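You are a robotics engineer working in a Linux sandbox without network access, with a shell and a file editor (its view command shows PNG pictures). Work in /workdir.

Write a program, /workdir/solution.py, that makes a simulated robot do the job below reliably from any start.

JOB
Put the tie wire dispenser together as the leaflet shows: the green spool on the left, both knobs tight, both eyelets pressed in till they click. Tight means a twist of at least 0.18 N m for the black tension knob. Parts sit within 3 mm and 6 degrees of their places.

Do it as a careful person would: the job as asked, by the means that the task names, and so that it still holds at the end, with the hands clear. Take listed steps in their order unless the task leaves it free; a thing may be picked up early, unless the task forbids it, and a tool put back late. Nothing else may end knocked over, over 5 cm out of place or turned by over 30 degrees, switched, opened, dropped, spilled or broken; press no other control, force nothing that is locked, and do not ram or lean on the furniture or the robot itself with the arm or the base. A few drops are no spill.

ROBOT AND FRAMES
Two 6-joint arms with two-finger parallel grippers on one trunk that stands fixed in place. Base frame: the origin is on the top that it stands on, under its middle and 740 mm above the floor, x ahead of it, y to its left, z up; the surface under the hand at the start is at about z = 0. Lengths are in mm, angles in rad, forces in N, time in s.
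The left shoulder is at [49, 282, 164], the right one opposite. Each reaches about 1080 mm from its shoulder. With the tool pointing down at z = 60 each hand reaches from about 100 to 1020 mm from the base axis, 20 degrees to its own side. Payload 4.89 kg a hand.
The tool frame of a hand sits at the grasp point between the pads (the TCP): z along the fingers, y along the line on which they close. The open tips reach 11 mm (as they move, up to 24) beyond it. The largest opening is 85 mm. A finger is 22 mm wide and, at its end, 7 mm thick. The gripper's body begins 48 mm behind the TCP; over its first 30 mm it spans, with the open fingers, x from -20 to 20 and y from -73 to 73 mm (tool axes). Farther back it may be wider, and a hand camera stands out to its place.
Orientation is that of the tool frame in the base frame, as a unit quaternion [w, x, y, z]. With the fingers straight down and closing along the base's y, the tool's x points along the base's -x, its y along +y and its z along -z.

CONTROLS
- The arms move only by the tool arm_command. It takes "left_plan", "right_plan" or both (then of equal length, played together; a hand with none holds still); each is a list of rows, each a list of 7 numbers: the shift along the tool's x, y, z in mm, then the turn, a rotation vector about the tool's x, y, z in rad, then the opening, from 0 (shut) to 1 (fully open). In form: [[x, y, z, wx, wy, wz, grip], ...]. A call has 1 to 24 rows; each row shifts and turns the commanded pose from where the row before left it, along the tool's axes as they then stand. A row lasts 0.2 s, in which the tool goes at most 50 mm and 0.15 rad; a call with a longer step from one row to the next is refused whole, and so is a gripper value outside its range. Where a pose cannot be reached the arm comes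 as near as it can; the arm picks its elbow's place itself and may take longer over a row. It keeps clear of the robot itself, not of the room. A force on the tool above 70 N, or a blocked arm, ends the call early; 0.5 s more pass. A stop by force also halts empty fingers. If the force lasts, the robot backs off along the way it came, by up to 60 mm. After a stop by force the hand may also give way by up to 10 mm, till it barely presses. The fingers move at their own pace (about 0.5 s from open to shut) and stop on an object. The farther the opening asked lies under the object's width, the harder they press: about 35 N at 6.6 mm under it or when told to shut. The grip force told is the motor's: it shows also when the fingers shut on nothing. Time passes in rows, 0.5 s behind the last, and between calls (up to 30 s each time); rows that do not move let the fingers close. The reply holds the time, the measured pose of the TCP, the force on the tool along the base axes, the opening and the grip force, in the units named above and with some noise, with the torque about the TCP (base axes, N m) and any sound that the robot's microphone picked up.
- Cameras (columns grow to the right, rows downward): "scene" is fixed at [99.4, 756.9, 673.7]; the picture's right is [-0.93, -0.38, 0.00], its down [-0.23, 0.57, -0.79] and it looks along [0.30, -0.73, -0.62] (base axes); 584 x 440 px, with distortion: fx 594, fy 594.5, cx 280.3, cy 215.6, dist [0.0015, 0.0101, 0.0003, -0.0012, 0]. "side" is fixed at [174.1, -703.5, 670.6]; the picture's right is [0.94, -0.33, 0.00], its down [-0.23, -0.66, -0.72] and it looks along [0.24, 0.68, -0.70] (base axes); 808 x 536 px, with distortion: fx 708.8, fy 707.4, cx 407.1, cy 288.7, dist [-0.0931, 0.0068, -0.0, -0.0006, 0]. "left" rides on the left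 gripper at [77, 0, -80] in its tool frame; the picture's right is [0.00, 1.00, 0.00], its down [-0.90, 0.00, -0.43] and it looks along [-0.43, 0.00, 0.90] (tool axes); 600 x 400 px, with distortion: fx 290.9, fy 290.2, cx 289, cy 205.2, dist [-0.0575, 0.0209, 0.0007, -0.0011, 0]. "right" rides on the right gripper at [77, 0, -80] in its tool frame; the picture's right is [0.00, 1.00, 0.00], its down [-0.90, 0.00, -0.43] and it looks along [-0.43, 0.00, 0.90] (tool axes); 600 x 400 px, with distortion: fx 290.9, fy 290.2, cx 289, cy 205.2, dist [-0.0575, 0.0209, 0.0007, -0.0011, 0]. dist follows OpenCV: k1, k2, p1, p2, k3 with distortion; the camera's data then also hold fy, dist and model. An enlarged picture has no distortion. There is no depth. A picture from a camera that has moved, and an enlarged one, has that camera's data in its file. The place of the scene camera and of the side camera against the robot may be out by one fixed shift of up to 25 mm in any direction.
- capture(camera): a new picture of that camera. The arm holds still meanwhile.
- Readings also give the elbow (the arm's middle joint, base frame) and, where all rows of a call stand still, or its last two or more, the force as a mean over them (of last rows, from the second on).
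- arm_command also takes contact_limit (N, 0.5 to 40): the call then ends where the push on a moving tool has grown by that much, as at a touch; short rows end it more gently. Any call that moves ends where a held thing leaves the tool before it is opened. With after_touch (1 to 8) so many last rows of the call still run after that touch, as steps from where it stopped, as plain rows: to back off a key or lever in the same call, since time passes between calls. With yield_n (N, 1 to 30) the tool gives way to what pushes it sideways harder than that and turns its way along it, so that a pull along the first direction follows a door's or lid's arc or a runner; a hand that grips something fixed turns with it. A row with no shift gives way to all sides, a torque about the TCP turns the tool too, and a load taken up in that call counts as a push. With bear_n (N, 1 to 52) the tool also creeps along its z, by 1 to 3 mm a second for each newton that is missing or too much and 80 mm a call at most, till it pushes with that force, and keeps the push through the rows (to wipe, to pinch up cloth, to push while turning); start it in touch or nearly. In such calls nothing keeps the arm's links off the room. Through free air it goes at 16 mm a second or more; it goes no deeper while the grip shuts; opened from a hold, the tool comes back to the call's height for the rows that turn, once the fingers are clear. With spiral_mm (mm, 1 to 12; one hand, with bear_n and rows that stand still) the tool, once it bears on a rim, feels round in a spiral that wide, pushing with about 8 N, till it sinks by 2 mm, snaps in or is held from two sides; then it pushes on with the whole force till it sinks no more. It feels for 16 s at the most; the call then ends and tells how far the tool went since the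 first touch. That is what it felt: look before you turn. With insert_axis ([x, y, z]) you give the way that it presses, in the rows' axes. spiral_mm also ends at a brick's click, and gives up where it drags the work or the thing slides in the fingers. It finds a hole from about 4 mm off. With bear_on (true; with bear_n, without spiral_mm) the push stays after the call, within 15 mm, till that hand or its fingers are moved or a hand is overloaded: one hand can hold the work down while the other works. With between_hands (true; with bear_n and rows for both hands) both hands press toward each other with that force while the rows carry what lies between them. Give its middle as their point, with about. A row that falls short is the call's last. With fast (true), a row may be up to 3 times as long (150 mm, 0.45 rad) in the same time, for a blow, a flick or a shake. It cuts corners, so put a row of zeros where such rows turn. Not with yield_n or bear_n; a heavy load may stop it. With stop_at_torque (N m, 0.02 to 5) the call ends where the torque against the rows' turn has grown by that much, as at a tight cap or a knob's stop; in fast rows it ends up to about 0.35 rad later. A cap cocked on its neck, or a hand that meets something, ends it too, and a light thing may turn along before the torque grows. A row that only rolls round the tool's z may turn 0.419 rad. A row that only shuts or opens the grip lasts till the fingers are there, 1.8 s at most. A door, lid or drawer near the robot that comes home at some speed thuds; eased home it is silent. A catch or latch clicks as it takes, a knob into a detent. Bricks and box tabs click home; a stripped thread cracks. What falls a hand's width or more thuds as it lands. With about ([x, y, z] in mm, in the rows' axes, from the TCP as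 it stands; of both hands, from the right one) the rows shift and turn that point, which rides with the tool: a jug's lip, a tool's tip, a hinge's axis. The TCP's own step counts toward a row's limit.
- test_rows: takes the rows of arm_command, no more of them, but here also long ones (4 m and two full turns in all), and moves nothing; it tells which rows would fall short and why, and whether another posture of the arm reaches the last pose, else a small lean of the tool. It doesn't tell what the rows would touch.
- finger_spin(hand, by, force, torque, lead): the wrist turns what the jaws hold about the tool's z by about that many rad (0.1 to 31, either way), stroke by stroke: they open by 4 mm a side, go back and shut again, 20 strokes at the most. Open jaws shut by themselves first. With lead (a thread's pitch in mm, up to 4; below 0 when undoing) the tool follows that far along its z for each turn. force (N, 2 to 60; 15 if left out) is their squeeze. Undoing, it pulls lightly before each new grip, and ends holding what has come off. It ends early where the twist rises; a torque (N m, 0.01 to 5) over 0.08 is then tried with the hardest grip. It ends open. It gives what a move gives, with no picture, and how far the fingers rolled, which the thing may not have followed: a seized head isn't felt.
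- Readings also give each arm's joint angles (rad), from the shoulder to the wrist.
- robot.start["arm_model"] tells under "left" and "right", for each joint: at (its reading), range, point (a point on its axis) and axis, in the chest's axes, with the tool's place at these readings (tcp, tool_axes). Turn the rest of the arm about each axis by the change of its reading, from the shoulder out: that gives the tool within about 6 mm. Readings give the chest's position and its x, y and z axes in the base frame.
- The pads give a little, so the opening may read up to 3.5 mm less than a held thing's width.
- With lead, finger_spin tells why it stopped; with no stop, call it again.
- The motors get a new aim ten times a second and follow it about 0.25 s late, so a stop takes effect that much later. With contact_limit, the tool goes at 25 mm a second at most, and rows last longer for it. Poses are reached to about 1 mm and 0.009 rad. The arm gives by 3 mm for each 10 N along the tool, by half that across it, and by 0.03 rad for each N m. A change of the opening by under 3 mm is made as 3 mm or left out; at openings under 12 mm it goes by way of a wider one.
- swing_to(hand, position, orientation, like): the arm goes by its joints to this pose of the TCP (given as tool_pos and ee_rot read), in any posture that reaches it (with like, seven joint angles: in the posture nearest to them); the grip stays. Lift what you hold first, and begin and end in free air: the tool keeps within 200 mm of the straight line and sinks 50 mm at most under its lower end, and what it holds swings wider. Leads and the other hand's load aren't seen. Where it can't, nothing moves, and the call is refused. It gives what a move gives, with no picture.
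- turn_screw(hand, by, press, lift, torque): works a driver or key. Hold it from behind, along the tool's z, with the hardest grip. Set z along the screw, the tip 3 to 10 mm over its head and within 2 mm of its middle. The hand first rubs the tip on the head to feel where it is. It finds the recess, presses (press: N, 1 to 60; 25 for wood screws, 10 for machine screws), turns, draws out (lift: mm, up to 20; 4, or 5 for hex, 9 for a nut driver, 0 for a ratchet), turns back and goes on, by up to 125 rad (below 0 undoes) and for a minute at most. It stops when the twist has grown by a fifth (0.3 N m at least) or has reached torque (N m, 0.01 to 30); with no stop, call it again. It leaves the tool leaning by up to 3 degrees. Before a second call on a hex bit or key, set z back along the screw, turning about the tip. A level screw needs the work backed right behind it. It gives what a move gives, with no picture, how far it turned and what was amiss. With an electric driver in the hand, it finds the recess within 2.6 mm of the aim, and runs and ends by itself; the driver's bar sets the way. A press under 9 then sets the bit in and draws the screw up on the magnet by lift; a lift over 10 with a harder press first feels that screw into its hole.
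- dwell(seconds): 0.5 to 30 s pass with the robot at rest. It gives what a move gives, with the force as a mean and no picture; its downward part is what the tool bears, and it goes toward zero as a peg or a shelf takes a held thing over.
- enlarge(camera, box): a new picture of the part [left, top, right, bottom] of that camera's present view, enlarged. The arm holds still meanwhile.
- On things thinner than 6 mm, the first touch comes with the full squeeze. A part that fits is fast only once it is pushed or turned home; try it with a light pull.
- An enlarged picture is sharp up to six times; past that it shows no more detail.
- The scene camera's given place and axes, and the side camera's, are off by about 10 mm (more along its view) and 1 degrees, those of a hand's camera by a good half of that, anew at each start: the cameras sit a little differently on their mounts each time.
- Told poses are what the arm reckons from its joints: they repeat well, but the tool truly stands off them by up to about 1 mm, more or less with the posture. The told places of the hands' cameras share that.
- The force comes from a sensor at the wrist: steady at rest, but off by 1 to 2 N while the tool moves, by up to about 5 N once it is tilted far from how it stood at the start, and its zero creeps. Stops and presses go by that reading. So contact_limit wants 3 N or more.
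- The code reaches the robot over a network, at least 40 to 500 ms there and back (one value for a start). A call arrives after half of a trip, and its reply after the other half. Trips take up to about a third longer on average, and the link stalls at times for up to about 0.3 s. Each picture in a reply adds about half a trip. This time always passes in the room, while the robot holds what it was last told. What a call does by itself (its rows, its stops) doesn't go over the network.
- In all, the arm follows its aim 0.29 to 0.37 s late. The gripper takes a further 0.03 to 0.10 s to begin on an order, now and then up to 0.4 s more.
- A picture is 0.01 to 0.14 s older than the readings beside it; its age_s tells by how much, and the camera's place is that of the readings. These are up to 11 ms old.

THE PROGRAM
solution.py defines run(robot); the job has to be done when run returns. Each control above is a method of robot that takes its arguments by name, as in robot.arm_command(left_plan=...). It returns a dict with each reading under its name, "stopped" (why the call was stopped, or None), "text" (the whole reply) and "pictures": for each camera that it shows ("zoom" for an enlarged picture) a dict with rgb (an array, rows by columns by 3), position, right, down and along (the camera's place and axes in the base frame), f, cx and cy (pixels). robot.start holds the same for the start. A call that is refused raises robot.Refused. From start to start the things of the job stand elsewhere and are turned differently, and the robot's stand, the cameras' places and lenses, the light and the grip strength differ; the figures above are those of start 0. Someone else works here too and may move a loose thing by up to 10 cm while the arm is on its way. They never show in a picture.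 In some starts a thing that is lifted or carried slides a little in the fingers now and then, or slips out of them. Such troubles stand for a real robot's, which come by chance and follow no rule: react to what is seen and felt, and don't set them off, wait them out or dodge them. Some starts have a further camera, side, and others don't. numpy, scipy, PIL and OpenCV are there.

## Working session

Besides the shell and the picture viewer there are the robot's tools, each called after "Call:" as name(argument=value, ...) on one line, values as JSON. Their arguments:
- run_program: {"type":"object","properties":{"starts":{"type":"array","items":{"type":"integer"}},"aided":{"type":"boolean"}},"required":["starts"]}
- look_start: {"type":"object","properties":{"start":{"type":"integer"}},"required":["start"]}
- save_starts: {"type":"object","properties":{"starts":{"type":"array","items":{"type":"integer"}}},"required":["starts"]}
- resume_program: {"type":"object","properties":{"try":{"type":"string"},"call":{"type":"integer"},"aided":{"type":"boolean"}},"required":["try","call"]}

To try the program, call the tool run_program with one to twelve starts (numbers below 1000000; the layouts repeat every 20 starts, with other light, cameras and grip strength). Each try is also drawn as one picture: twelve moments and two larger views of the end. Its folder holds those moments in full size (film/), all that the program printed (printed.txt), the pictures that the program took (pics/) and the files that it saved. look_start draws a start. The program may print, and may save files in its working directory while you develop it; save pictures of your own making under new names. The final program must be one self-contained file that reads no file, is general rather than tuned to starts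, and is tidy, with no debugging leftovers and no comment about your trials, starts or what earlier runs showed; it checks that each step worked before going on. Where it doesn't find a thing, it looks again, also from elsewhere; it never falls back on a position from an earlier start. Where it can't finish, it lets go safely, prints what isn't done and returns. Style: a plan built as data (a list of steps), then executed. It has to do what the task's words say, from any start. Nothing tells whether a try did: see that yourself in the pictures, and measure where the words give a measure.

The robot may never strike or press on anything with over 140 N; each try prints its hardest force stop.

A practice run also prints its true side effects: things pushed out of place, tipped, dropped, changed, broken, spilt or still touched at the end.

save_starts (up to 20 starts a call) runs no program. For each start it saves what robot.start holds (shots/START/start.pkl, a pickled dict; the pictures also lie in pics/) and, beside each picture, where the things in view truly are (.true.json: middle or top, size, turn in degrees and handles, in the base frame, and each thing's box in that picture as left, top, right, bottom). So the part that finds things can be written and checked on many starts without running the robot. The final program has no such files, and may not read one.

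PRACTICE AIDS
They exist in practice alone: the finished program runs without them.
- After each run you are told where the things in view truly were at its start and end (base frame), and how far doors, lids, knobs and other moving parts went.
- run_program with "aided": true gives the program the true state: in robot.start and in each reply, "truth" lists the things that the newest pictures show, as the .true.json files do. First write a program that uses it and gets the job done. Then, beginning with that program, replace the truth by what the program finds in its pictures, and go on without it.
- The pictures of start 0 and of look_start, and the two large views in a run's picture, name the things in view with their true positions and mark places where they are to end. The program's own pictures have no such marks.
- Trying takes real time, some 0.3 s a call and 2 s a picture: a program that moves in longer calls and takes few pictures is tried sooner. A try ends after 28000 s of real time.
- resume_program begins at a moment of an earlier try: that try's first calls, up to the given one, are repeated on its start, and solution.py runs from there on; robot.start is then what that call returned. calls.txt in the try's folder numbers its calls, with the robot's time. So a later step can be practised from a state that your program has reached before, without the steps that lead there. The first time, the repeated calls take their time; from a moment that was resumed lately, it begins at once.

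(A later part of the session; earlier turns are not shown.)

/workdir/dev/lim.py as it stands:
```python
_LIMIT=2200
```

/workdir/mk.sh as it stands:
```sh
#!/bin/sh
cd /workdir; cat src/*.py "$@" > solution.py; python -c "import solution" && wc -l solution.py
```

Call:
run_program(starts=[1000,1001,1002,1003,1004,1005,1006,1007,1008,1009,1010,1011])

```text
start 1000: the program ran to its end; ended at 843 s after 495 calls; force stops 0; side effects: none; picture: runs/023_start1000/film.png
truly, at the start (base frame, mm): wire guide bridge middle [441.0, -330.0, 43.0], turned 173.0 degrees; cork brake pad middle [343.0, 210.0, 19.0], turned 18.0 degrees; green wire spool middle [469.0, 384.0, 39.0], turned 143.0 degrees; blue thrust collar middle [206.0, 305.0, 13.0], turned -90.0 degrees; cork brake pad middle [315.0, 297.0, 19.0], turned -16.0 degrees; bare wire spool middle [424.0, 212.0, 39.0], turned -23.0 degrees; blue thrust collar middle [267.0, 133.0, 20.0], turned 63.0 degrees; black tension knob middle [189.0, -202.0, 8.0], turned -110.0 degrees; white guide eyelet middle [413.0, -256.0, 23.0], turned -95.0 degrees; black tension knob middle [205.0, -318.0, 14.0], turned 121.0 degrees; white guide eyelet middle [323.0, -277.0, 23.0], turned 83.0 degrees; tie wire leaflet middle [633.0, 64.0, 133.0], turned -92.0 degrees; red dispenser foot middle [375.0, 30.0, 62.0], turned -90.0 degrees; tie wire work board middle [365.0, 30.0, 14.0], turned -90.0 degrees
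truly, at the end (base frame, mm): wire guide bridge middle [333.0, 30.0, 59.0], turned -90.0 degrees; cork brake pad middle [402.0, 78.0, 34.0], turned 4.0 degrees; green wire spool middle [402.0, 78.0, 64.0], turned 98.0 degrees; blue thrust collar middle [401.0, 79.0, 95.0], turned -106.0 degrees; cork brake pad middle [401.0, -18.0, 34.0], turned -60.0 degrees; bare wire spool middle [402.0, -18.0, 64.0], turned -53.0 degrees; blue thrust collar middle [402.0, -18.0, 95.0], turned 49.0 degrees; black tension knob middle [402.0, -18.0, 109.0], turned 54.0 degrees; white guide eyelet middle [333.0, 78.0, 90.0], turned 164.0 degrees; black tension knob middle [402.0, 78.0, 109.0], turned -118.0 degrees; white guide eyelet middle [333.0, -18.0, 90.0], turned 128.0 degrees
The dispenser is put together.

start 1001: the program ran to its end; ended at 690 s after 434 calls; force stops 0; side effects: none; picture: runs/023_start1001/film.png
truly, at the start (base frame, mm): wire guide bridge middle [514.0, -344.0, 29.0], turned 72.0 degrees; cork brake pad middle [205.0, 300.0, 14.0], turned 60.0 degrees; green wire spool middle [496.0, 434.0, 39.0], turned -180.0 degrees; blue thrust collar middle [194.0, 170.0, 6.0], turned -32.0 degrees; cork brake pad middle [232.0, 35.0, 19.0], turned -111.0 degrees; bare wire spool middle [466.0, 230.0, 39.0], turned -70.0 degrees; blue thrust collar middle [344.0, 410.0, 20.0], turned -69.0 degrees; black tension knob middle [262.0, -189.0, 22.0], turned -34.0 degrees; white guide eyelet middle [312.0, -131.0, 23.0], turned 66.0 degrees; black tension knob middle [294.0, -266.0, 22.0], turned 151.0 degrees; white guide eyelet middle [407.0, -295.0, 23.0], turned 77.0 degrees; tie wire leaflet middle [642.0, 74.0, 133.0],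 turned -90.0 degrees; red dispenser foot middle [375.0, 30.0, 62.0], turned -90.0 degrees; tie wire work board middle [365.0, 30.0, 14.0], turned -90.0 degrees; orange work t-shirt middle [354.0, 608.0, 40.0], its own corners (two of the hem, then the upper outer ends) [[357.0, 726.0, 7.0], [365.0, 590.0, 1.0], [247.0, 707.0, 5.0], [420.0, 687.0, 1.0]], the middle of its top edge [334.0, 479.0, 10.0], 13% lying open
truly, at the end (base frame, mm): wire guide bridge middle [333.0, 30.0, 59.0], turned 90.0 degrees; cork brake pad middle [401.0, -19.0, 34.0], turned 40.0 degrees; green wire spool middle [402.0, 77.0, 64.0], turned 135.0 degrees; blue thrust collar middle [403.0, 78.0, 95.0], turned -64.0 degrees; cork brake pad middle [402.0, 78.0, 34.0], turned -101.0 degrees; bare wire spool middle [402.0, -19.0, 64.0], turned -100.0 degrees; blue thrust collar middle [402.0, -18.0, 95.0], turned -145.0 degrees; black tension knob middle [402.0, -18.0, 109.0], turned 101.0 degrees; white guide eyelet middle [333.0, 78.0, 90.0], turned 81.0 degrees; black tension knob middle [402.0, 78.0, 109.0], turned -26.0 degrees; white guide eyelet middle [333.0, -18.0, 90.0], turned 137.0 degrees
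The dispenser is put together.

start 1002: the program ran to its end; ended at 826 s after 544 calls; force stops 0; side effects: none; picture: runs/023_start1002/film.png
truly, at the start (base frame, mm): wire guide bridge middle [435.0, -401.0, 27.0], turned -34.0 degrees; cork brake pad middle [192.0, 336.0, 19.0], turned 50.0 degrees; green wire spool middle [412.0, 284.0, 39.0], turned -14.0 degrees; blue thrust collar middle [314.0, 87.0, 20.0], turned 110.0 degrees; cork brake pad middle [303.0, 257.0, 19.0], turned -9.0 degrees; bare wire spool middle [422.0, 105.0, 39.0], turned -55.0 degrees; blue thrust collar middle [136.0, 211.0, 6.0], turned -145.0 degrees; black tension knob middle [137.0, -285.0, 8.0], turned 13.0 degrees; white guide eyelet middle [257.0, -265.0, 23.0], turned 123.0 degrees; black tension knob middle [180.0, -361.0, 22.0], turned -53.0 degrees; white guide eyelet middle [290.0, -416.0, 23.0], turned 143.0 degrees; tie wire leaflet middle [591.0, -89.0, 133.0], turned -89.0 degrees; red dispenser foot middle [325.0, -70.0, 62.0], turned -90.0 degrees; tie wire work board middle [315.0, -70.0, 14.0], turned -90.0 degrees
truly, at the end (base frame, mm): wire guide bridge middle [283.0, -70.0, 59.0], turned -90.0 degrees; cork brake pad middle [352.0, -22.0, 34.0], turned 58.0 degrees; green wire spool middle [352.0, -21.0, 64.0], turned -58.0 degrees; blue thrust collar middle [352.0, -117.0, 95.0], turned 100.0 degrees; cork brake pad middle [352.0, -117.0, 34.0], turned -59.0 degrees; bare wire spool middle [352.0, -118.0, 64.0], turned -71.0 degrees; blue thrust collar middle [351.0, -21.0, 95.0], turned -156.0 degrees; black tension knob middle [352.0, -21.0, 109.0], turned 147.0 degrees; white guide eyelet middle [283.0, -22.0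, 90.0], turned 167.0 degrees; black tension knob middle [351.0, -117.0, 109.0], turned -147.0 degrees; white guide eyelet middle [283.0, -118.0, 90.0], turned -155.0 degrees
green spool on the left: the green spool has been moved
green spool on the left: the green spool isn't where it was seen
The dispenser is put together.

start 1003: the program ran to its end; ended at 812 s after 529 calls; force stops 0; side effects: none; picture: runs/023_start1003/film.png
truly, at the start (base frame, mm): wire guide bridge middle [304.0, -325.0, 43.0], turned 3.0 degrees; cork brake pad middle [122.0, 246.0, 5.0], turned 140.0 degrees; green wire spool middle [376.0, 421.0, 39.0], turned 89.0 degrees; blue thrust collar middle [314.0, 450.0, 20.0], turned 60.0 degrees; cork brake pad middle [191.0, 170.0, 19.0], turned 31.0 degrees; bare wire spool middle [426.0, 232.0, 39.0], turned -96.0 degrees; blue thrust collar middle [185.0, 262.0, 20.0], turned -53.0 degrees; black tension knob middle [195.0, -111.0, 22.0], turned 28.0 degrees; white guide eyelet middle [243.0, -89.0, 23.0], turned 53.0 degrees; black tension knob middle [156.0, -221.0, 15.0], turned -155.0 degrees; white guide eyelet middle [274.0, -220.0, 23.0], turned 10.0 degrees; tie wire leaflet middle [591.0, 5.0, 133.0], turned -87.0 degrees; red dispenser foot middle [325.0, 80.0, 62.0], turned -90.0 degrees; orange work t-shirt middle [304.0, 658.0, 40.0], its own corners (two of the hem, then the upper outer ends) [[307.0, 776.0, 7.0], [315.0, 640.0, 1.0], [197.0, 757.0, 5.0], [370.0, 737.0, 1.0]], the middle of its top edge [284.0, 529.0, 10.0], 13% lying open
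truly, at the end (base frame, mm): wire guide bridge middle [283.0, 80.0, 59.0], turned -90.0 degrees; cork brake pad middle [352.0, 31.0, 34.0], turned 135.0 degrees; green wire spool middle [353.0, 128.0, 64.0], turned 28.0 degrees; blue thrust collar middle [352.0, 31.0, 95.0], turned -18.0 degrees; cork brake pad middle [352.0, 127.0, 34.0], turned 31.0 degrees; bare wire spool middle [352.0, 31.0, 64.0], turned -111.0 degrees; blue thrust collar middle [353.0, 128.0, 95.0], turned -37.0 degrees; black tension knob middle [352.0, 127.0, 109.0], turned 165.0 degrees; white guide eyelet middle [283.0, 128.0, 90.0], turned 67.0 degrees; black tension knob middle [352.0, 31.0, 109.0], turned -16.0 degrees; white guide eyelet middle [283.0, 32.0, 90.0], turned 42.0 degrees
guide bridge: the guide bridge is no longer in the right hand
The dispenser is put together.

start 1004: the program ran to its end; ended at 761 s after 516 calls; force stops 0; side effects: none; picture: runs/023_start1004/film.png
truly, at the start (base frame, mm): wire guide bridge middle [426.0, -353.0, 30.0], turned -145.0 degrees; cork brake pad middle [178.0, 291.0, 19.0], turned 144.0 degrees; green wire spool middle [444.0, 298.0, 39.0], turned -132.0 degrees; blue thrust collar middle [176.0, 232.0, 20.0], turned -21.0 degrees; cork brake pad middle [189.0, 374.0, 19.0], turned -153.0 degrees; bare wire spool middle [389.0, 129.0, 39.0], turned 104.0 degrees; blue thrust collar middle [260.0, 325.0, 20.0], turned -168.0 degrees; black tension knob middle [213.0, -278.0, 22.0], turned -22.0 degrees; white guide eyelet middle [302.0, -220.0, 23.0], turned 35.0 degrees; black tension knob middle [215.0, -367.0, 22.0], turned -49.0 degrees; white guide eyelet middle [306.0, -407.0, 23.0],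 turned 144.0 degrees; tie wire leaflet middle [597.0, 92.0, 133.0], turned -91.0 degrees; red dispenser foot middle [325.0, -20.0, 62.0], turned -90.0 degrees; tie wire work board middle [315.0, -20.0, 14.0], turned -90.0 degrees
truly, at the end (base frame, mm): wire guide bridge middle [283.0, -20.0, 59.0], turned 90.0 degrees; cork brake pad middle [351.0, -69.0, 34.0], turned 128.0 degrees; green wire spool middle [352.0, 28.0, 64.0], turned -162.0 degrees; blue thrust collar middle [353.0, 28.0, 95.0], turned -22.0 degrees; cork brake pad middle [352.0, 27.0, 34.0], turned 13.0 degrees; bare wire spool middle [352.0, -68.0, 64.0], turned 88.0 degrees; blue thrust collar middle [352.0, -68.0, 95.0], turned 145.0 degrees; black tension knob middle [352.0, 28.0, 109.0], turned 127.0 degrees; white guide eyelet middle [283.0, 28.0, 90.0], turned 65.0 degrees; black tension knob middle [352.0, -68.0, 109.0], turned 121.0 degrees; white guide eyelet middle [283.0, -68.0, 90.0], turned -140.0 degrees
guide bridge: the guide bridge isn't where it was seen
The dispenser is put together.

start 1005: the program ran to its end; ended at 823 s after 538 calls; force stops 0; side effects: none; picture: runs/023_start1005/film.png
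truly, at the start (base frame, mm): wire guide bridge middle [396.0, -366.0, 23.0], turned 146.0 degrees; cork brake pad middle [349.0, 408.0, 19.0], turned 177.0 degrees; green wire spool middle [506.0, 369.0, 39.0], turned 161.0 degrees; blue thrust collar middle [305.0, 222.0, 20.0], turned 115.0 degrees; cork brake pad middle [250.0, 412.0, 19.0], turned 77.0 degrees; bare wire spool middle [418.0, 230.0, 39.0], turned -87.0 degrees; blue thrust collar middle [219.0, 276.0, 20.0], turned 179.0 degrees; black tension knob middle [224.0, -268.0, 22.0], turned 159.0 degrees; white guide eyelet middle [385.0, -191.0, 23.0], turned 39.0 degrees; black tension knob middle [280.0, -300.0, 22.0], turned -90.0 degrees; white guide eyelet middle [375.0, -290.0, 24.0], turned -90.0 degrees; tie wire leaflet middle [640.0, -33.0, 133.0], turned -92.0 degrees; orange work t-shirt middle [354.0, 608.0, 40.0], its own corners (two of the hem, then the upper outer ends) [[357.0, 726.0, 7.0], [365.0, 590.0, 1.0], [247.0, 707.0, 5.0], [420.0, 687.0, 1.0]], the middle of its top edge [334.0, 479.0, 10.0], 13% lying open
truly, at the end (base frame, mm): wire guide bridge middle [333.0, 30.0, 59.0], turned 90.0 degrees; cork brake pad middle [402.0, 77.0, 34.0], turned 114.0 degrees; green wire spool middle [402.0, 77.0, 64.0], turned 116.0 degrees; blue thrust collar middle [402.0, -18.0, 95.0], turned 87.0 degrees; cork brake pad middle [402.0, -19.0, 34.0], turned 49.0 degrees; bare wire spool middle [402.0, -19.0, 64.0], turned -127.0 degrees; blue thrust collar middle [402.0, 78.0, 95.0], turned 180.0 degrees; black tension knob middle [402.0, -19.0, 109.0], turned -58.0 degrees; white guide eyelet middle [333.0, 78.0, 90.0], turned 78.0 degrees; black tension knob middle [402.0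, 77.0, 109.0], turned 83.0 degrees; white guide eyelet middle [333.0, -18.0, 90.0], turned -46.0 degrees
bare spool on the right: the bare spool has been moved
bare spool on the right: the bare spool isn't where it was seen
The dispenser is put together.

start 1006: the program ran to its end; ended at 836 s after 496 calls; force stops 0; side effects: none; picture: runs/023_start1006/film.png
truly, at the start (base frame, mm): wire guide bridge middle [391.0, -324.0, 43.0], turned -72.0 degrees; cork brake pad middle [155.0, 354.0, 14.0], turned -55.0 degrees; green wire spool middle [404.0, 421.0, 39.0], turned 113.0 degrees; blue thrust collar middle [219.0, 209.0, 20.0], turned -99.0 degrees; cork brake pad middle [288.0, 261.0, 19.0], turned 24.0 degrees; bare wire spool middle [451.0, 217.0, 39.0], turned -104.0 degrees; blue thrust collar middle [258.0, 410.0, 20.0], turned -88.0 degrees; black tension knob middle [192.0, -221.0, 22.0], turned -34.0 degrees; white guide eyelet middle [308.0, -150.0, 23.0], turned -74.0 degrees; black tension knob middle [155.0, -305.0, 14.0], turned -123.0 degrees; white guide eyelet middle [300.0, -241.0, 23.0], turned 111.0 degrees; tie wire leaflet middle [590.0, -47.0, 133.0], turned -87.0 degrees; red dispenser foot middle [325.0, 30.0, 62.0], turned -90.0 degrees; tie wire work board middle [315.0, 30.0, 14.0], turned -90.0 degrees; orange work t-shirt middle [304.0, 608.0, 40.0], its own corners (two of the hem, then the upper outer ends) [[307.0, 726.0, 7.0], [315.0, 590.0, 1.0], [197.0, 707.0, 5.0], [370.0, 687.0, 1.0]], the middle of its top edge [284.0, 479.0, 10.0], 13% lying open
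truly, at the end (base frame, mm): wire guide bridge middle [283.0, 30.0, 59.0], turned 90.0 degrees; green wire spool middle [352.0, 78.0, 64.0], turned 53.0 degrees; blue thrust collar middle [352.0, 78.0, 95.0], turned -114.0 degrees; cork brake pad middle [352.0, -18.0, 34.0], turned -22.0 degrees; bare wire spool middle [353.0, -18.0, 64.0], turned -134.0 degrees; blue thrust collar middle [352.0, -18.0, 95.0], turned -133.0 degrees; black tension knob middle [352.0, -18.0, 109.0], turned 114.0 degrees; white guide eyelet middle [283.0, 78.0, 90.0], turned -60.0 degrees; black tension knob middle [352.0, 78.0, 109.0], turned 57.0 degrees; white guide eyelet middle [283.0, -18.0, 90.0], turned 151.0 degrees
The dispenser is put together.

start 1007: the program ran to its end; ended at 795 s after 526 calls; force stops 0; side effects: none; picture: runs/023_start1007/film.png
truly, at the start (base frame, mm): wire guide bridge middle [291.0, -416.0, 16.0], turned -33.0 degrees; cork brake pad middle [271.0, 103.0, 19.0], turned 2.0 degrees; green wire spool middle [430.0, 388.0, 39.0], turned -15.0 degrees; blue thrust collar middle [183.0, 353.0, 6.0], turned -26.0 degrees; cork brake pad middle [317.0, 254.0, 19.0], turned -136.0 degrees; bare wire spool middle [425.0, 248.0, 39.0], turned 47.0 degrees; blue thrust collar middle [218.0, 293.0, 20.0], turned 161.0 degrees; black tension knob middle [250.0, -170.0, 22.0], turned 144.0 degrees; white guide eyelet middle [346.0, -186.0, 23.0], turned 39.0 degrees; black tension knob middle [224.0, -260.0, 22.0], turned 135.0 degrees; white guide eyelet middle [375.0, -290.0, 24.0], turned -90.0 degrees; tie wire leaflet middle [651.0, 6.0, 133.0], turned -89.0 degrees; red dispenser foot middle [375.0, 30.0, 62.0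], turned -90.0 degrees; tie wire work board middle [365.0, 30.0, 14.0], turned -90.0 degrees
truly, at the end (base frame, mm): wire guide bridge middle [333.0, 30.0, 59.0], turned -90.0 degrees; cork brake pad middle [402.0, 78.0, 34.0], turned -16.0 degrees; green wire spool middle [402.0, 78.0, 64.0], turned -60.0 degrees; blue thrust collar middle [402.0, 77.0, 95.0], turned 149.0 degrees; cork brake pad middle [402.0, -18.0, 34.0], turned -180.0 degrees; bare wire spool middle [402.0, -18.0, 64.0], turned 2.0 degrees; blue thrust collar middle [402.0, -18.0, 95.0], turned 144.0 degrees; black tension knob middle [402.0, 78.0, 109.0], turned -67.0 degrees; white guide eyelet middle [333.0, 78.0, 90.0], turned 172.0 degrees; black tension knob middle [402.0, -18.0, 109.0], turned -74.0 degrees; white guide eyelet middle [333.0, -18.0, 90.0], turned -45.0 degrees
left brake pad: the brake pad is no longer in the left hand
The dispenser is put together.

start 1008: the program ran to its end; ended at 713 s after 489 calls; force stops 0; side effects: none; picture: runs/023_start1008/film.png
truly, at the start (base frame, mm): wire guide bridge middle [486.0, -330.0, 22.0], turned 2.0 degrees; cork brake pad middle [259.0, 114.0, 19.0], turned -128.0 degrees; green wire spool middle [494.0, 367.0, 39.0], turned 176.0 degrees; blue thrust collar middle [270.0, 221.0, 20.0], turned 75.0 degrees; cork brake pad middle [342.0, 167.0, 19.0], turned -33.0 degrees; bare wire spool middle [413.0, 180.0, 39.0], turned 176.0 degrees; blue thrust collar middle [337.0, 408.0, 20.0], turned 108.0 degrees; black tension knob middle [243.0, -193.0, 22.0], turned 82.0 degrees; white guide eyelet middle [366.0, -117.0, 23.0], turned 120.0 degrees; black tension knob middle [186.0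, -239.0, 8.0], turned -57.0 degrees; white guide eyelet middle [315.0, -297.0, 23.0], turned -79.0 degrees; tie wire leaflet middle [629.0, 48.0, 133.0], turned -90.0 degrees; red dispenser foot middle [375.0, 30.0, 62.0], turned -90.0 degrees; tie wire work board middle [365.0, 30.0, 14.0], turned -90.0 degrees
truly, at the end (base frame, mm): wire guide bridge middle [332.0, 31.0, 59.0], turned -90.0 degrees; cork brake pad middle [401.0, 79.0, 34.0], turned -132.0 degrees; green wire spool middle [401.0, 78.0, 64.0], turned 131.0 degrees; blue thrust collar middle [401.0, -17.0, 95.0], turned 45.0 degrees; cork brake pad middle [401.0, -17.0, 34.0], turned 41.0 degrees; bare wire spool middle [402.0, -18.0, 64.0], turned 146.0 degrees; blue thrust collar middle [401.0, 79.0, 95.0], turned 45.0 degrees; black tension knob middle [401.0, -18.0, 109.0], turned -150.0 degrees; white guide eyelet middle [333.0, 79.0, 90.0], turned 135.0 degrees; black tension knob middle [402.0, 78.0, 109.0], turned 107.0 degrees; white guide eyelet middle [332.0, -17.0, 90.0], turned -33.0 degrees
The dispenser is put together.

start 1009: the program ran to its end; ended at 779 s after 494 calls; force stops 0; side effects: none; picture: runs/023_start1009/film.png
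truly, at the start (base frame, mm): wire guide bridge middle [465.0, -310.0, 30.0], turned -135.0 degrees; cork brake pad middle [199.0, 351.0, 12.0], turned 114.0 degrees; green wire spool middle [566.0, 396.0, 28.0], turned 93.0 degrees; blue thrust collar middle [287.0, 414.0, 20.0], turned -139.0 degrees; cork brake pad middle [186.0, 212.0, 5.0], turned 22.0 degrees; bare wire spool middle [431.0, 190.0, 39.0], turned 88.0 degrees; blue thrust collar middle [309.0, 294.0, 20.0], turned 113.0 degrees; black tension knob middle [191.0, -201.0, 8.0], turned 159.0 degrees; white guide eyelet middle [337.0, -185.0, 23.0], turned -178.0 degrees; black tension knob middle [248.0, -235.0, 22.0], turned 165.0 degrees; white guide eyelet middle [329.0, -361.0, 23.0], turned -92.0 degrees; tie wire leaflet middle [634.0, 12.0, 133.0], turned -91.0 degrees; red dispenser foot middle [375.0, 30.0, 62.0], turned -90.0 degrees; tie wire work board middle [365.0, 30.0, 14.0], turned -90.0 degrees
truly, at the end (base frame, mm): wire guide bridge middle [333.0, 30.0, 59.0], turned 90.0 degrees; cork brake pad middle [402.0, 77.0, 34.0], turned 155.0 degrees; green wire spool middle [403.0, 77.0, 64.0], turned -130.0 degrees; blue thrust collar middle [402.0, -19.0, 95.0], turned 146.0 degrees; cork brake pad middle [402.0, -18.0, 34.0], turned -6.0 degrees; bare wire spool middle [402.0, -19.0, 64.0], turned 42.0 degrees; blue thrust collar middle [403.0, 77.0, 95.0], turned 81.0 degrees; black tension knob middle [402.0, -18.0, 109.0], turned -34.0 degrees; white guide eyelet middle [333.0, -18.0, 90.0], turned -148.0 degrees; black tension knob middle [402.0, 78.0, 109.0], turned -32.0 degrees; white guide eyelet middle [333.0, 78.0, 90.0], turned -31.0 degrees
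bare spool on the right: the bare spool has been moved
bare spool on the right: the bare spool isn't where it was seen
The dispenser is put together.

start 1010: the program ran to its end; ended at 776 s after 482 calls; force stops 0; side effects: none; picture: runs/023_start1010/film.png
truly, at the start (base frame, mm): wire guide bridge middle [446.0, -184.0, 43.0], turned -53.0 degrees; cork brake pad middle [197.0, 325.0, 12.0], turned -153.0 degrees; green wire spool middle [472.0, 398.0, 39.0], turned -73.0 degrees; blue thrust collar middle [293.0, 430.0, 20.0], turned 87.0 degrees; cork brake pad middle [288.0, 338.0, 19.0], turned 117.0 degrees; bare wire spool middle [495.0, 209.0, 39.0], turned -114.0 degrees; blue thrust collar middle [248.0, 263.0, 20.0], turned -64.0 degrees; black tension knob middle [262.0, -179.0, 22.0], turned -54.0 degrees; white guide eyelet middle [354.0, -162.0, 23.0], turned -77.0 degrees; black tension knob middle [196.0, -317.0, 8.0], turned 168.0 degrees; white guide eyelet middle [397.0, -328.0, 23.0], turned 93.0 degrees; tie wire leaflet middle [645.0, 30.0, 133.0], turned -90.0 degrees; red dispenser foot middle [375.0, 30.0, 62.0], turned -90.0 degrees; orange work t-shirt middle [354.0, 608.0, 40.0], its own corners (two of the hem, then the upper outer ends) [[357.0, 726.0, 7.0], [365.0, 590.0, 1.0], [247.0, 707.0, 5.0], [420.0, 687.0, 1.0]], the middle of its top edge [334.0, 479.0, 10.0], 13% lying open; tie wire work board middle [365.0, 30.0, 14.0], turned -90.0 degrees
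truly, at the end (base frame, mm): wire guide bridge middle [333.0, 30.0, 59.0], turned 90.0 degrees; cork brake pad middle [402.0, -18.0, 34.0], turned 151.0 degrees; green wire spool middle [402.0, 78.0, 64.0], turned -118.0 degrees; blue thrust collar middle [402.0, -18.0, 95.0], turned 94.0 degrees; cork brake pad middle [402.0, 77.0, 34.0], turned 75.0 degrees; bare wire spool middle [402.0, -19.0, 64.0], turned -145.0 degrees; blue thrust collar middle [402.0, 78.0, 95.0], turned -96.0 degrees; black tension knob middle [402.0, 78.0, 109.0], turned 95.0 degrees; white guide eyelet middle [333.0, 78.0, 90.0], turned -48.0 degrees; black tension knob middle [402.0, -18.0, 109.0], turned 77.0 degrees; white guide eyelet middle [333.0, -18.0, 90.0], turned 123.0 degrees
The dispenser is put together.

start 1011: the program ran to its end; ended at 826 s after 481 calls; force stops 0; side effects: none; picture: runs/023_start1011/film.png
truly, at the start (base frame, mm): wire guide bridge middle [453.0, -336.0, 30.0], turned -155.0 degrees; cork brake pad middle [178.0, 376.0, 5.0], turned 175.0 degrees; green wire spool middle [443.0, 437.0, 39.0], turned -100.0 degrees; blue thrust collar middle [199.0, 120.0, 12.0], turned 100.0 degrees; cork brake pad middle [262.0, 26.0, 19.0], turned -61.0 degrees; bare wire spool middle [450.0, 240.0, 39.0], turned -90.0 degrees; blue thrust collar middle [170.0, 307.0, 6.0], turned -111.0 degrees; black tension knob middle [246.0, -182.0, 22.0], turned 123.0 degrees; white guide eyelet middle [376.0, -179.0, 23.0], turned -96.0 degrees; black tension knob middle [202.0, -312.0, 11.0], turned -106.0 degrees; white guide eyelet middle [407.0, -230.0, 23.0], turned -123.0 degrees; orange work t-shirt middle [354.0, 608.0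, 40.0], its own corners (two of the hem, then the upper outer ends) [[357.0, 726.0, 7.0], [365.0, 590.0, 1.0], [247.0, 707.0, 5.0], [420.0, 687.0, 1.0]], the middle of its top edge [334.0, 479.0, 10.0], 13% lying open; tie wire leaflet middle [647.0, 40.0, 133.0], turned -88.0 degrees; red dispenser foot middle [375.0, 30.0, 62.0], turned -90.0 degrees; tie wire work board middle [365.0, 30.0, 14.0], turned -90.0 degrees
truly, at the end (base frame, mm): wire guide bridge middle [333.0, 30.0, 59.0], turned -90.0 degrees; cork brake pad middle [402.0, -19.0, 34.0], turned 147.0 degrees; green wire spool middle [402.0, 77.0, 64.0], turned -159.0 degrees; blue thrust collar middle [402.0, 78.0, 95.0], turned 130.0 degrees; bare wire spool middle [402.0, -19.0, 64.0], turned -135.0 degrees; blue thrust collar middle [402.0, -19.0, 95.0], turned -113.0 degrees; black tension knob middle [402.0, -19.0, 109.0], turned -102.0 degrees; white guide eyelet middle [333.0, -18.0, 90.0], turned -65.0 degrees; black tension knob middle [402.0, 77.0, 109.0], turned 23.0 degrees; white guide eyelet middle [333.0, 78.0, 90.0], turned -63.0 degrees
The dispenser is put together.
```

View /workdir/runs/023_start1006/film.png

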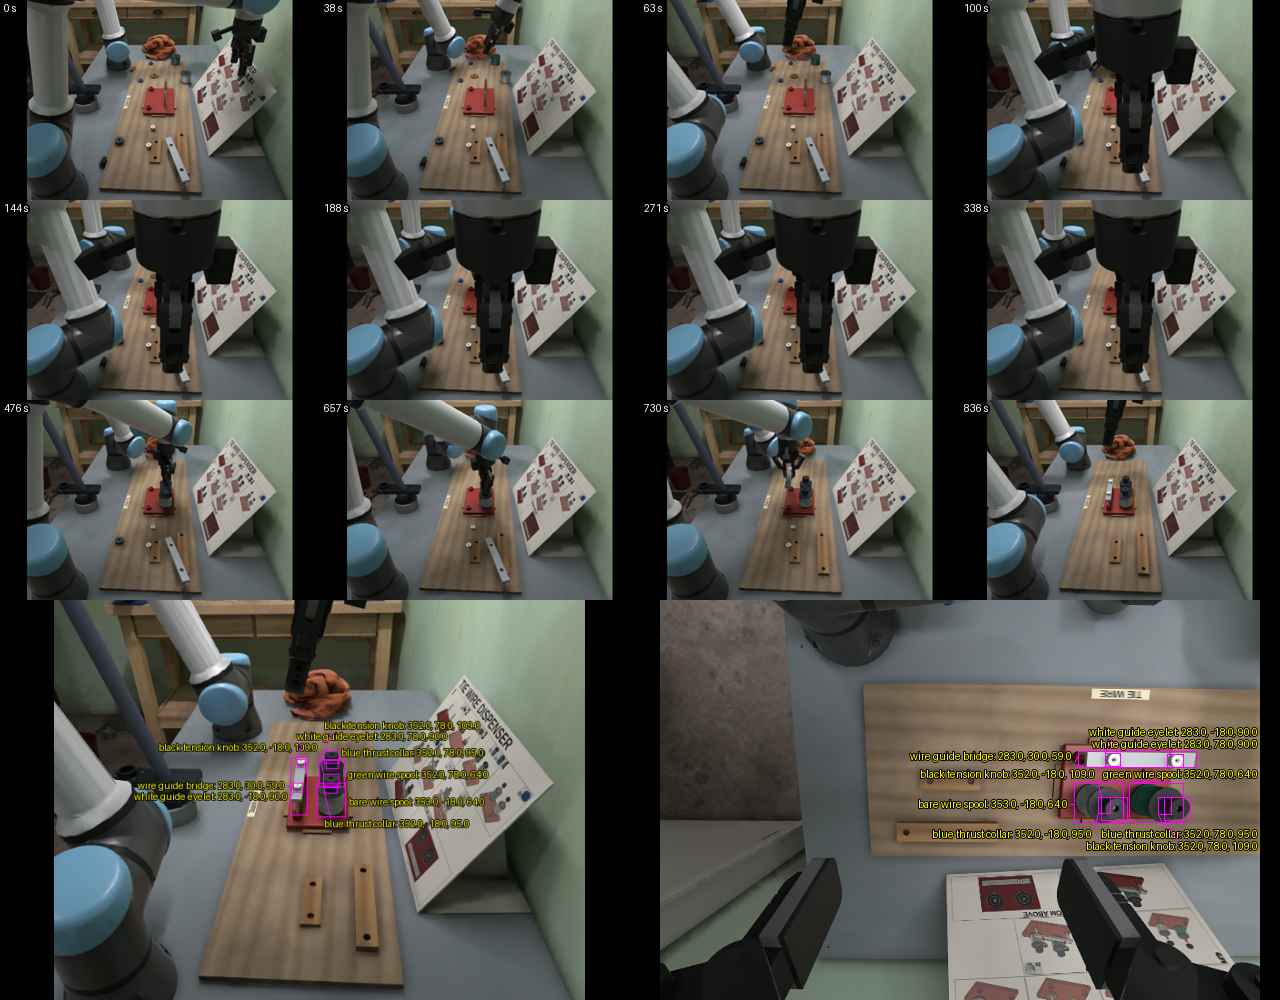

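```bash
cd /workdir; ls v | head -50; ls runs | head -20; ls runs/023_start1006/film; ls runs/023_start1006/pics | wc -l; du -sh runs; df -h /workdir | tail -1
```

```text
a.png
b.png
m.jpg
p1a.txt
p1b.txt
002_start0
003_start0
004_start0
005_start0
006_start0
007_start3
008_start20
008_start22
008_start27
008_start29
008_start31
008_start34
009_start10
009_start19
009_start3
009_start6
010_start0
010_start3
011_start1
011_start19
00_0s.png
01_38s.png
02_63s.png
03_100s.png
04_144s.png
05_188s.png
06_271s.png
07_338s.png
08_476s.png
09_657s.png
10_730s.png
11_836s.png
230
5.1G	runs
/dev/vda        252G  6.8G   75G   9% /
```

```bash
cd /workdir && for r in 002 003 004; do echo $r; ls runs/${r}_start0/pics | grep png | tr '\n' ' '; echo; grep -n -i "leaf" runs/${r}_start0/solution.py | head -3; done; cat dev/mont.py
```

```text
002
000_left.png 000_right.png 000_scene.png 000_side.png 001_zoom.png 002_zoom.png 003_zoom.png 004_zoom.png 006_zoom.png 007_zoom.png 
9:    # move left hand back and right to see leaflet
003
000_left.png 000_right.png 000_scene.png 000_side.png 003_left.png 004_zoom.png 005_zoom.png 006_zoom.png 007_zoom.png 008_zoom.png 009_zoom.png 
004
000_left.png 000_right.png 000_scene.png 000_side.png 003_left.png 004_zoom.png 005_zoom.png 006_zoom.png 007_zoom.png 008_zoom.png 009_zoom.png 
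import sys,cv2,numpy as np
def mont(files,out,cols=2,w=600,rot=False,label=True):
    ims=[]
    for f in files:
        im=cv2.imread(f) if isinstance(f,str) else f
        if rot: im=im[::-1,::-1]
        im=cv2.resize(im,(w,int(im.shape[0]*w/im.shape[1])),interpolation=cv2.INTER_AREA if im.shape[1]>w else cv2.INTER_CUBIC)
        if label and isinstance(f,str): cv2.putText(im,'/'.join(f.split('/')[-3:]).replace('pics/',''),(3,12),0,0.4,(0,255,255),1)
        ims.append(im)
    h=max(i.shape[0] for i in ims)
    rows=(len(ims)+cols-1)//cols
    o=np.zeros((rows*h,cols*w,3),np.uint8)
    for k,i in enumerate(ims): o[k//cols*h:k//cols*h+i.shape[0],k%cols*w:k%cols*w+w]=i
    cv2.imwrite(out,o)
if __name__=='__main__':
    a=sys.argv[1:]
    mont(a[4:],a[0],int(a[1]),int(a[2]),a[3]=='1')
```

```bash
cd /workdir && python dev/mont.py v/m.jpg 2 700 0 runs/004_start0/pics/00[4-9]_zoom.png
```

```text
(no output)
```

View /workdir/v/m.jpg

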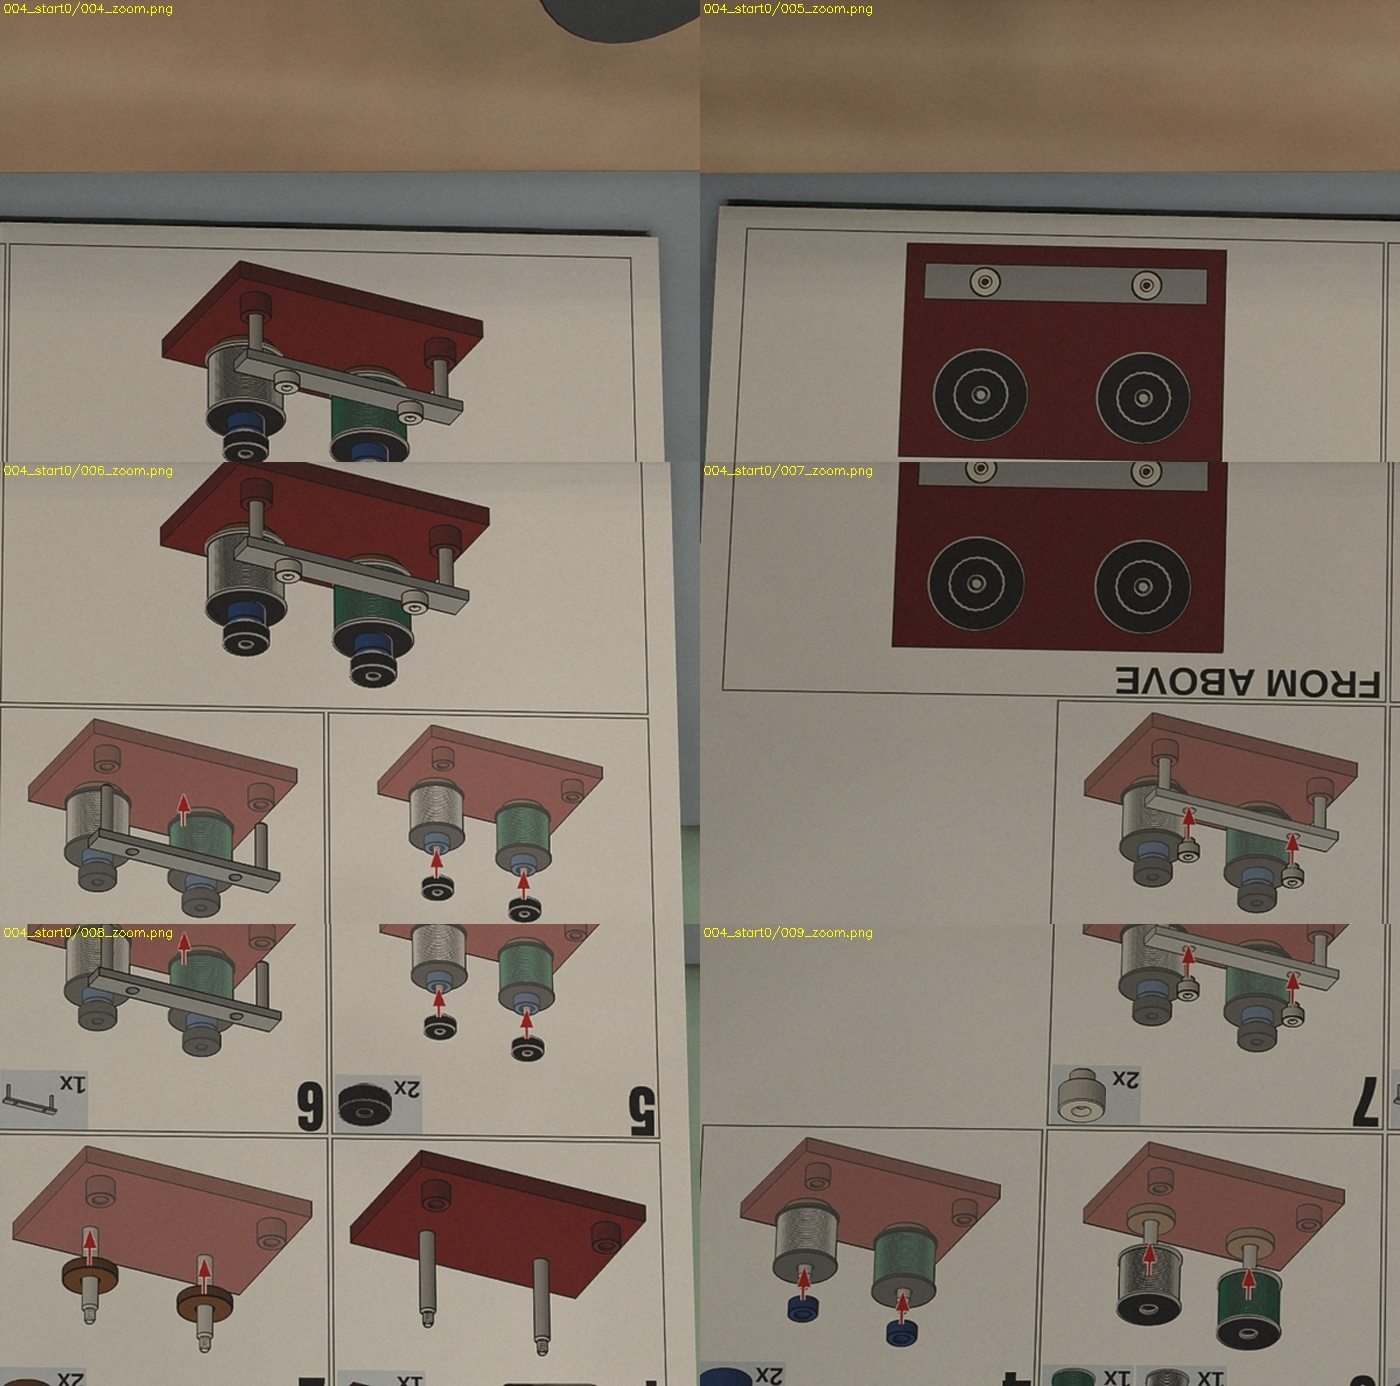

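```bash
cd /workdir && rm -rf runs/01[0-6]_*/pics runs/017_*/pics runs/02[01]_*/pics && ./mk.sh dev/hook.py dev/lim.py
```

```text
2116 solution.py
```

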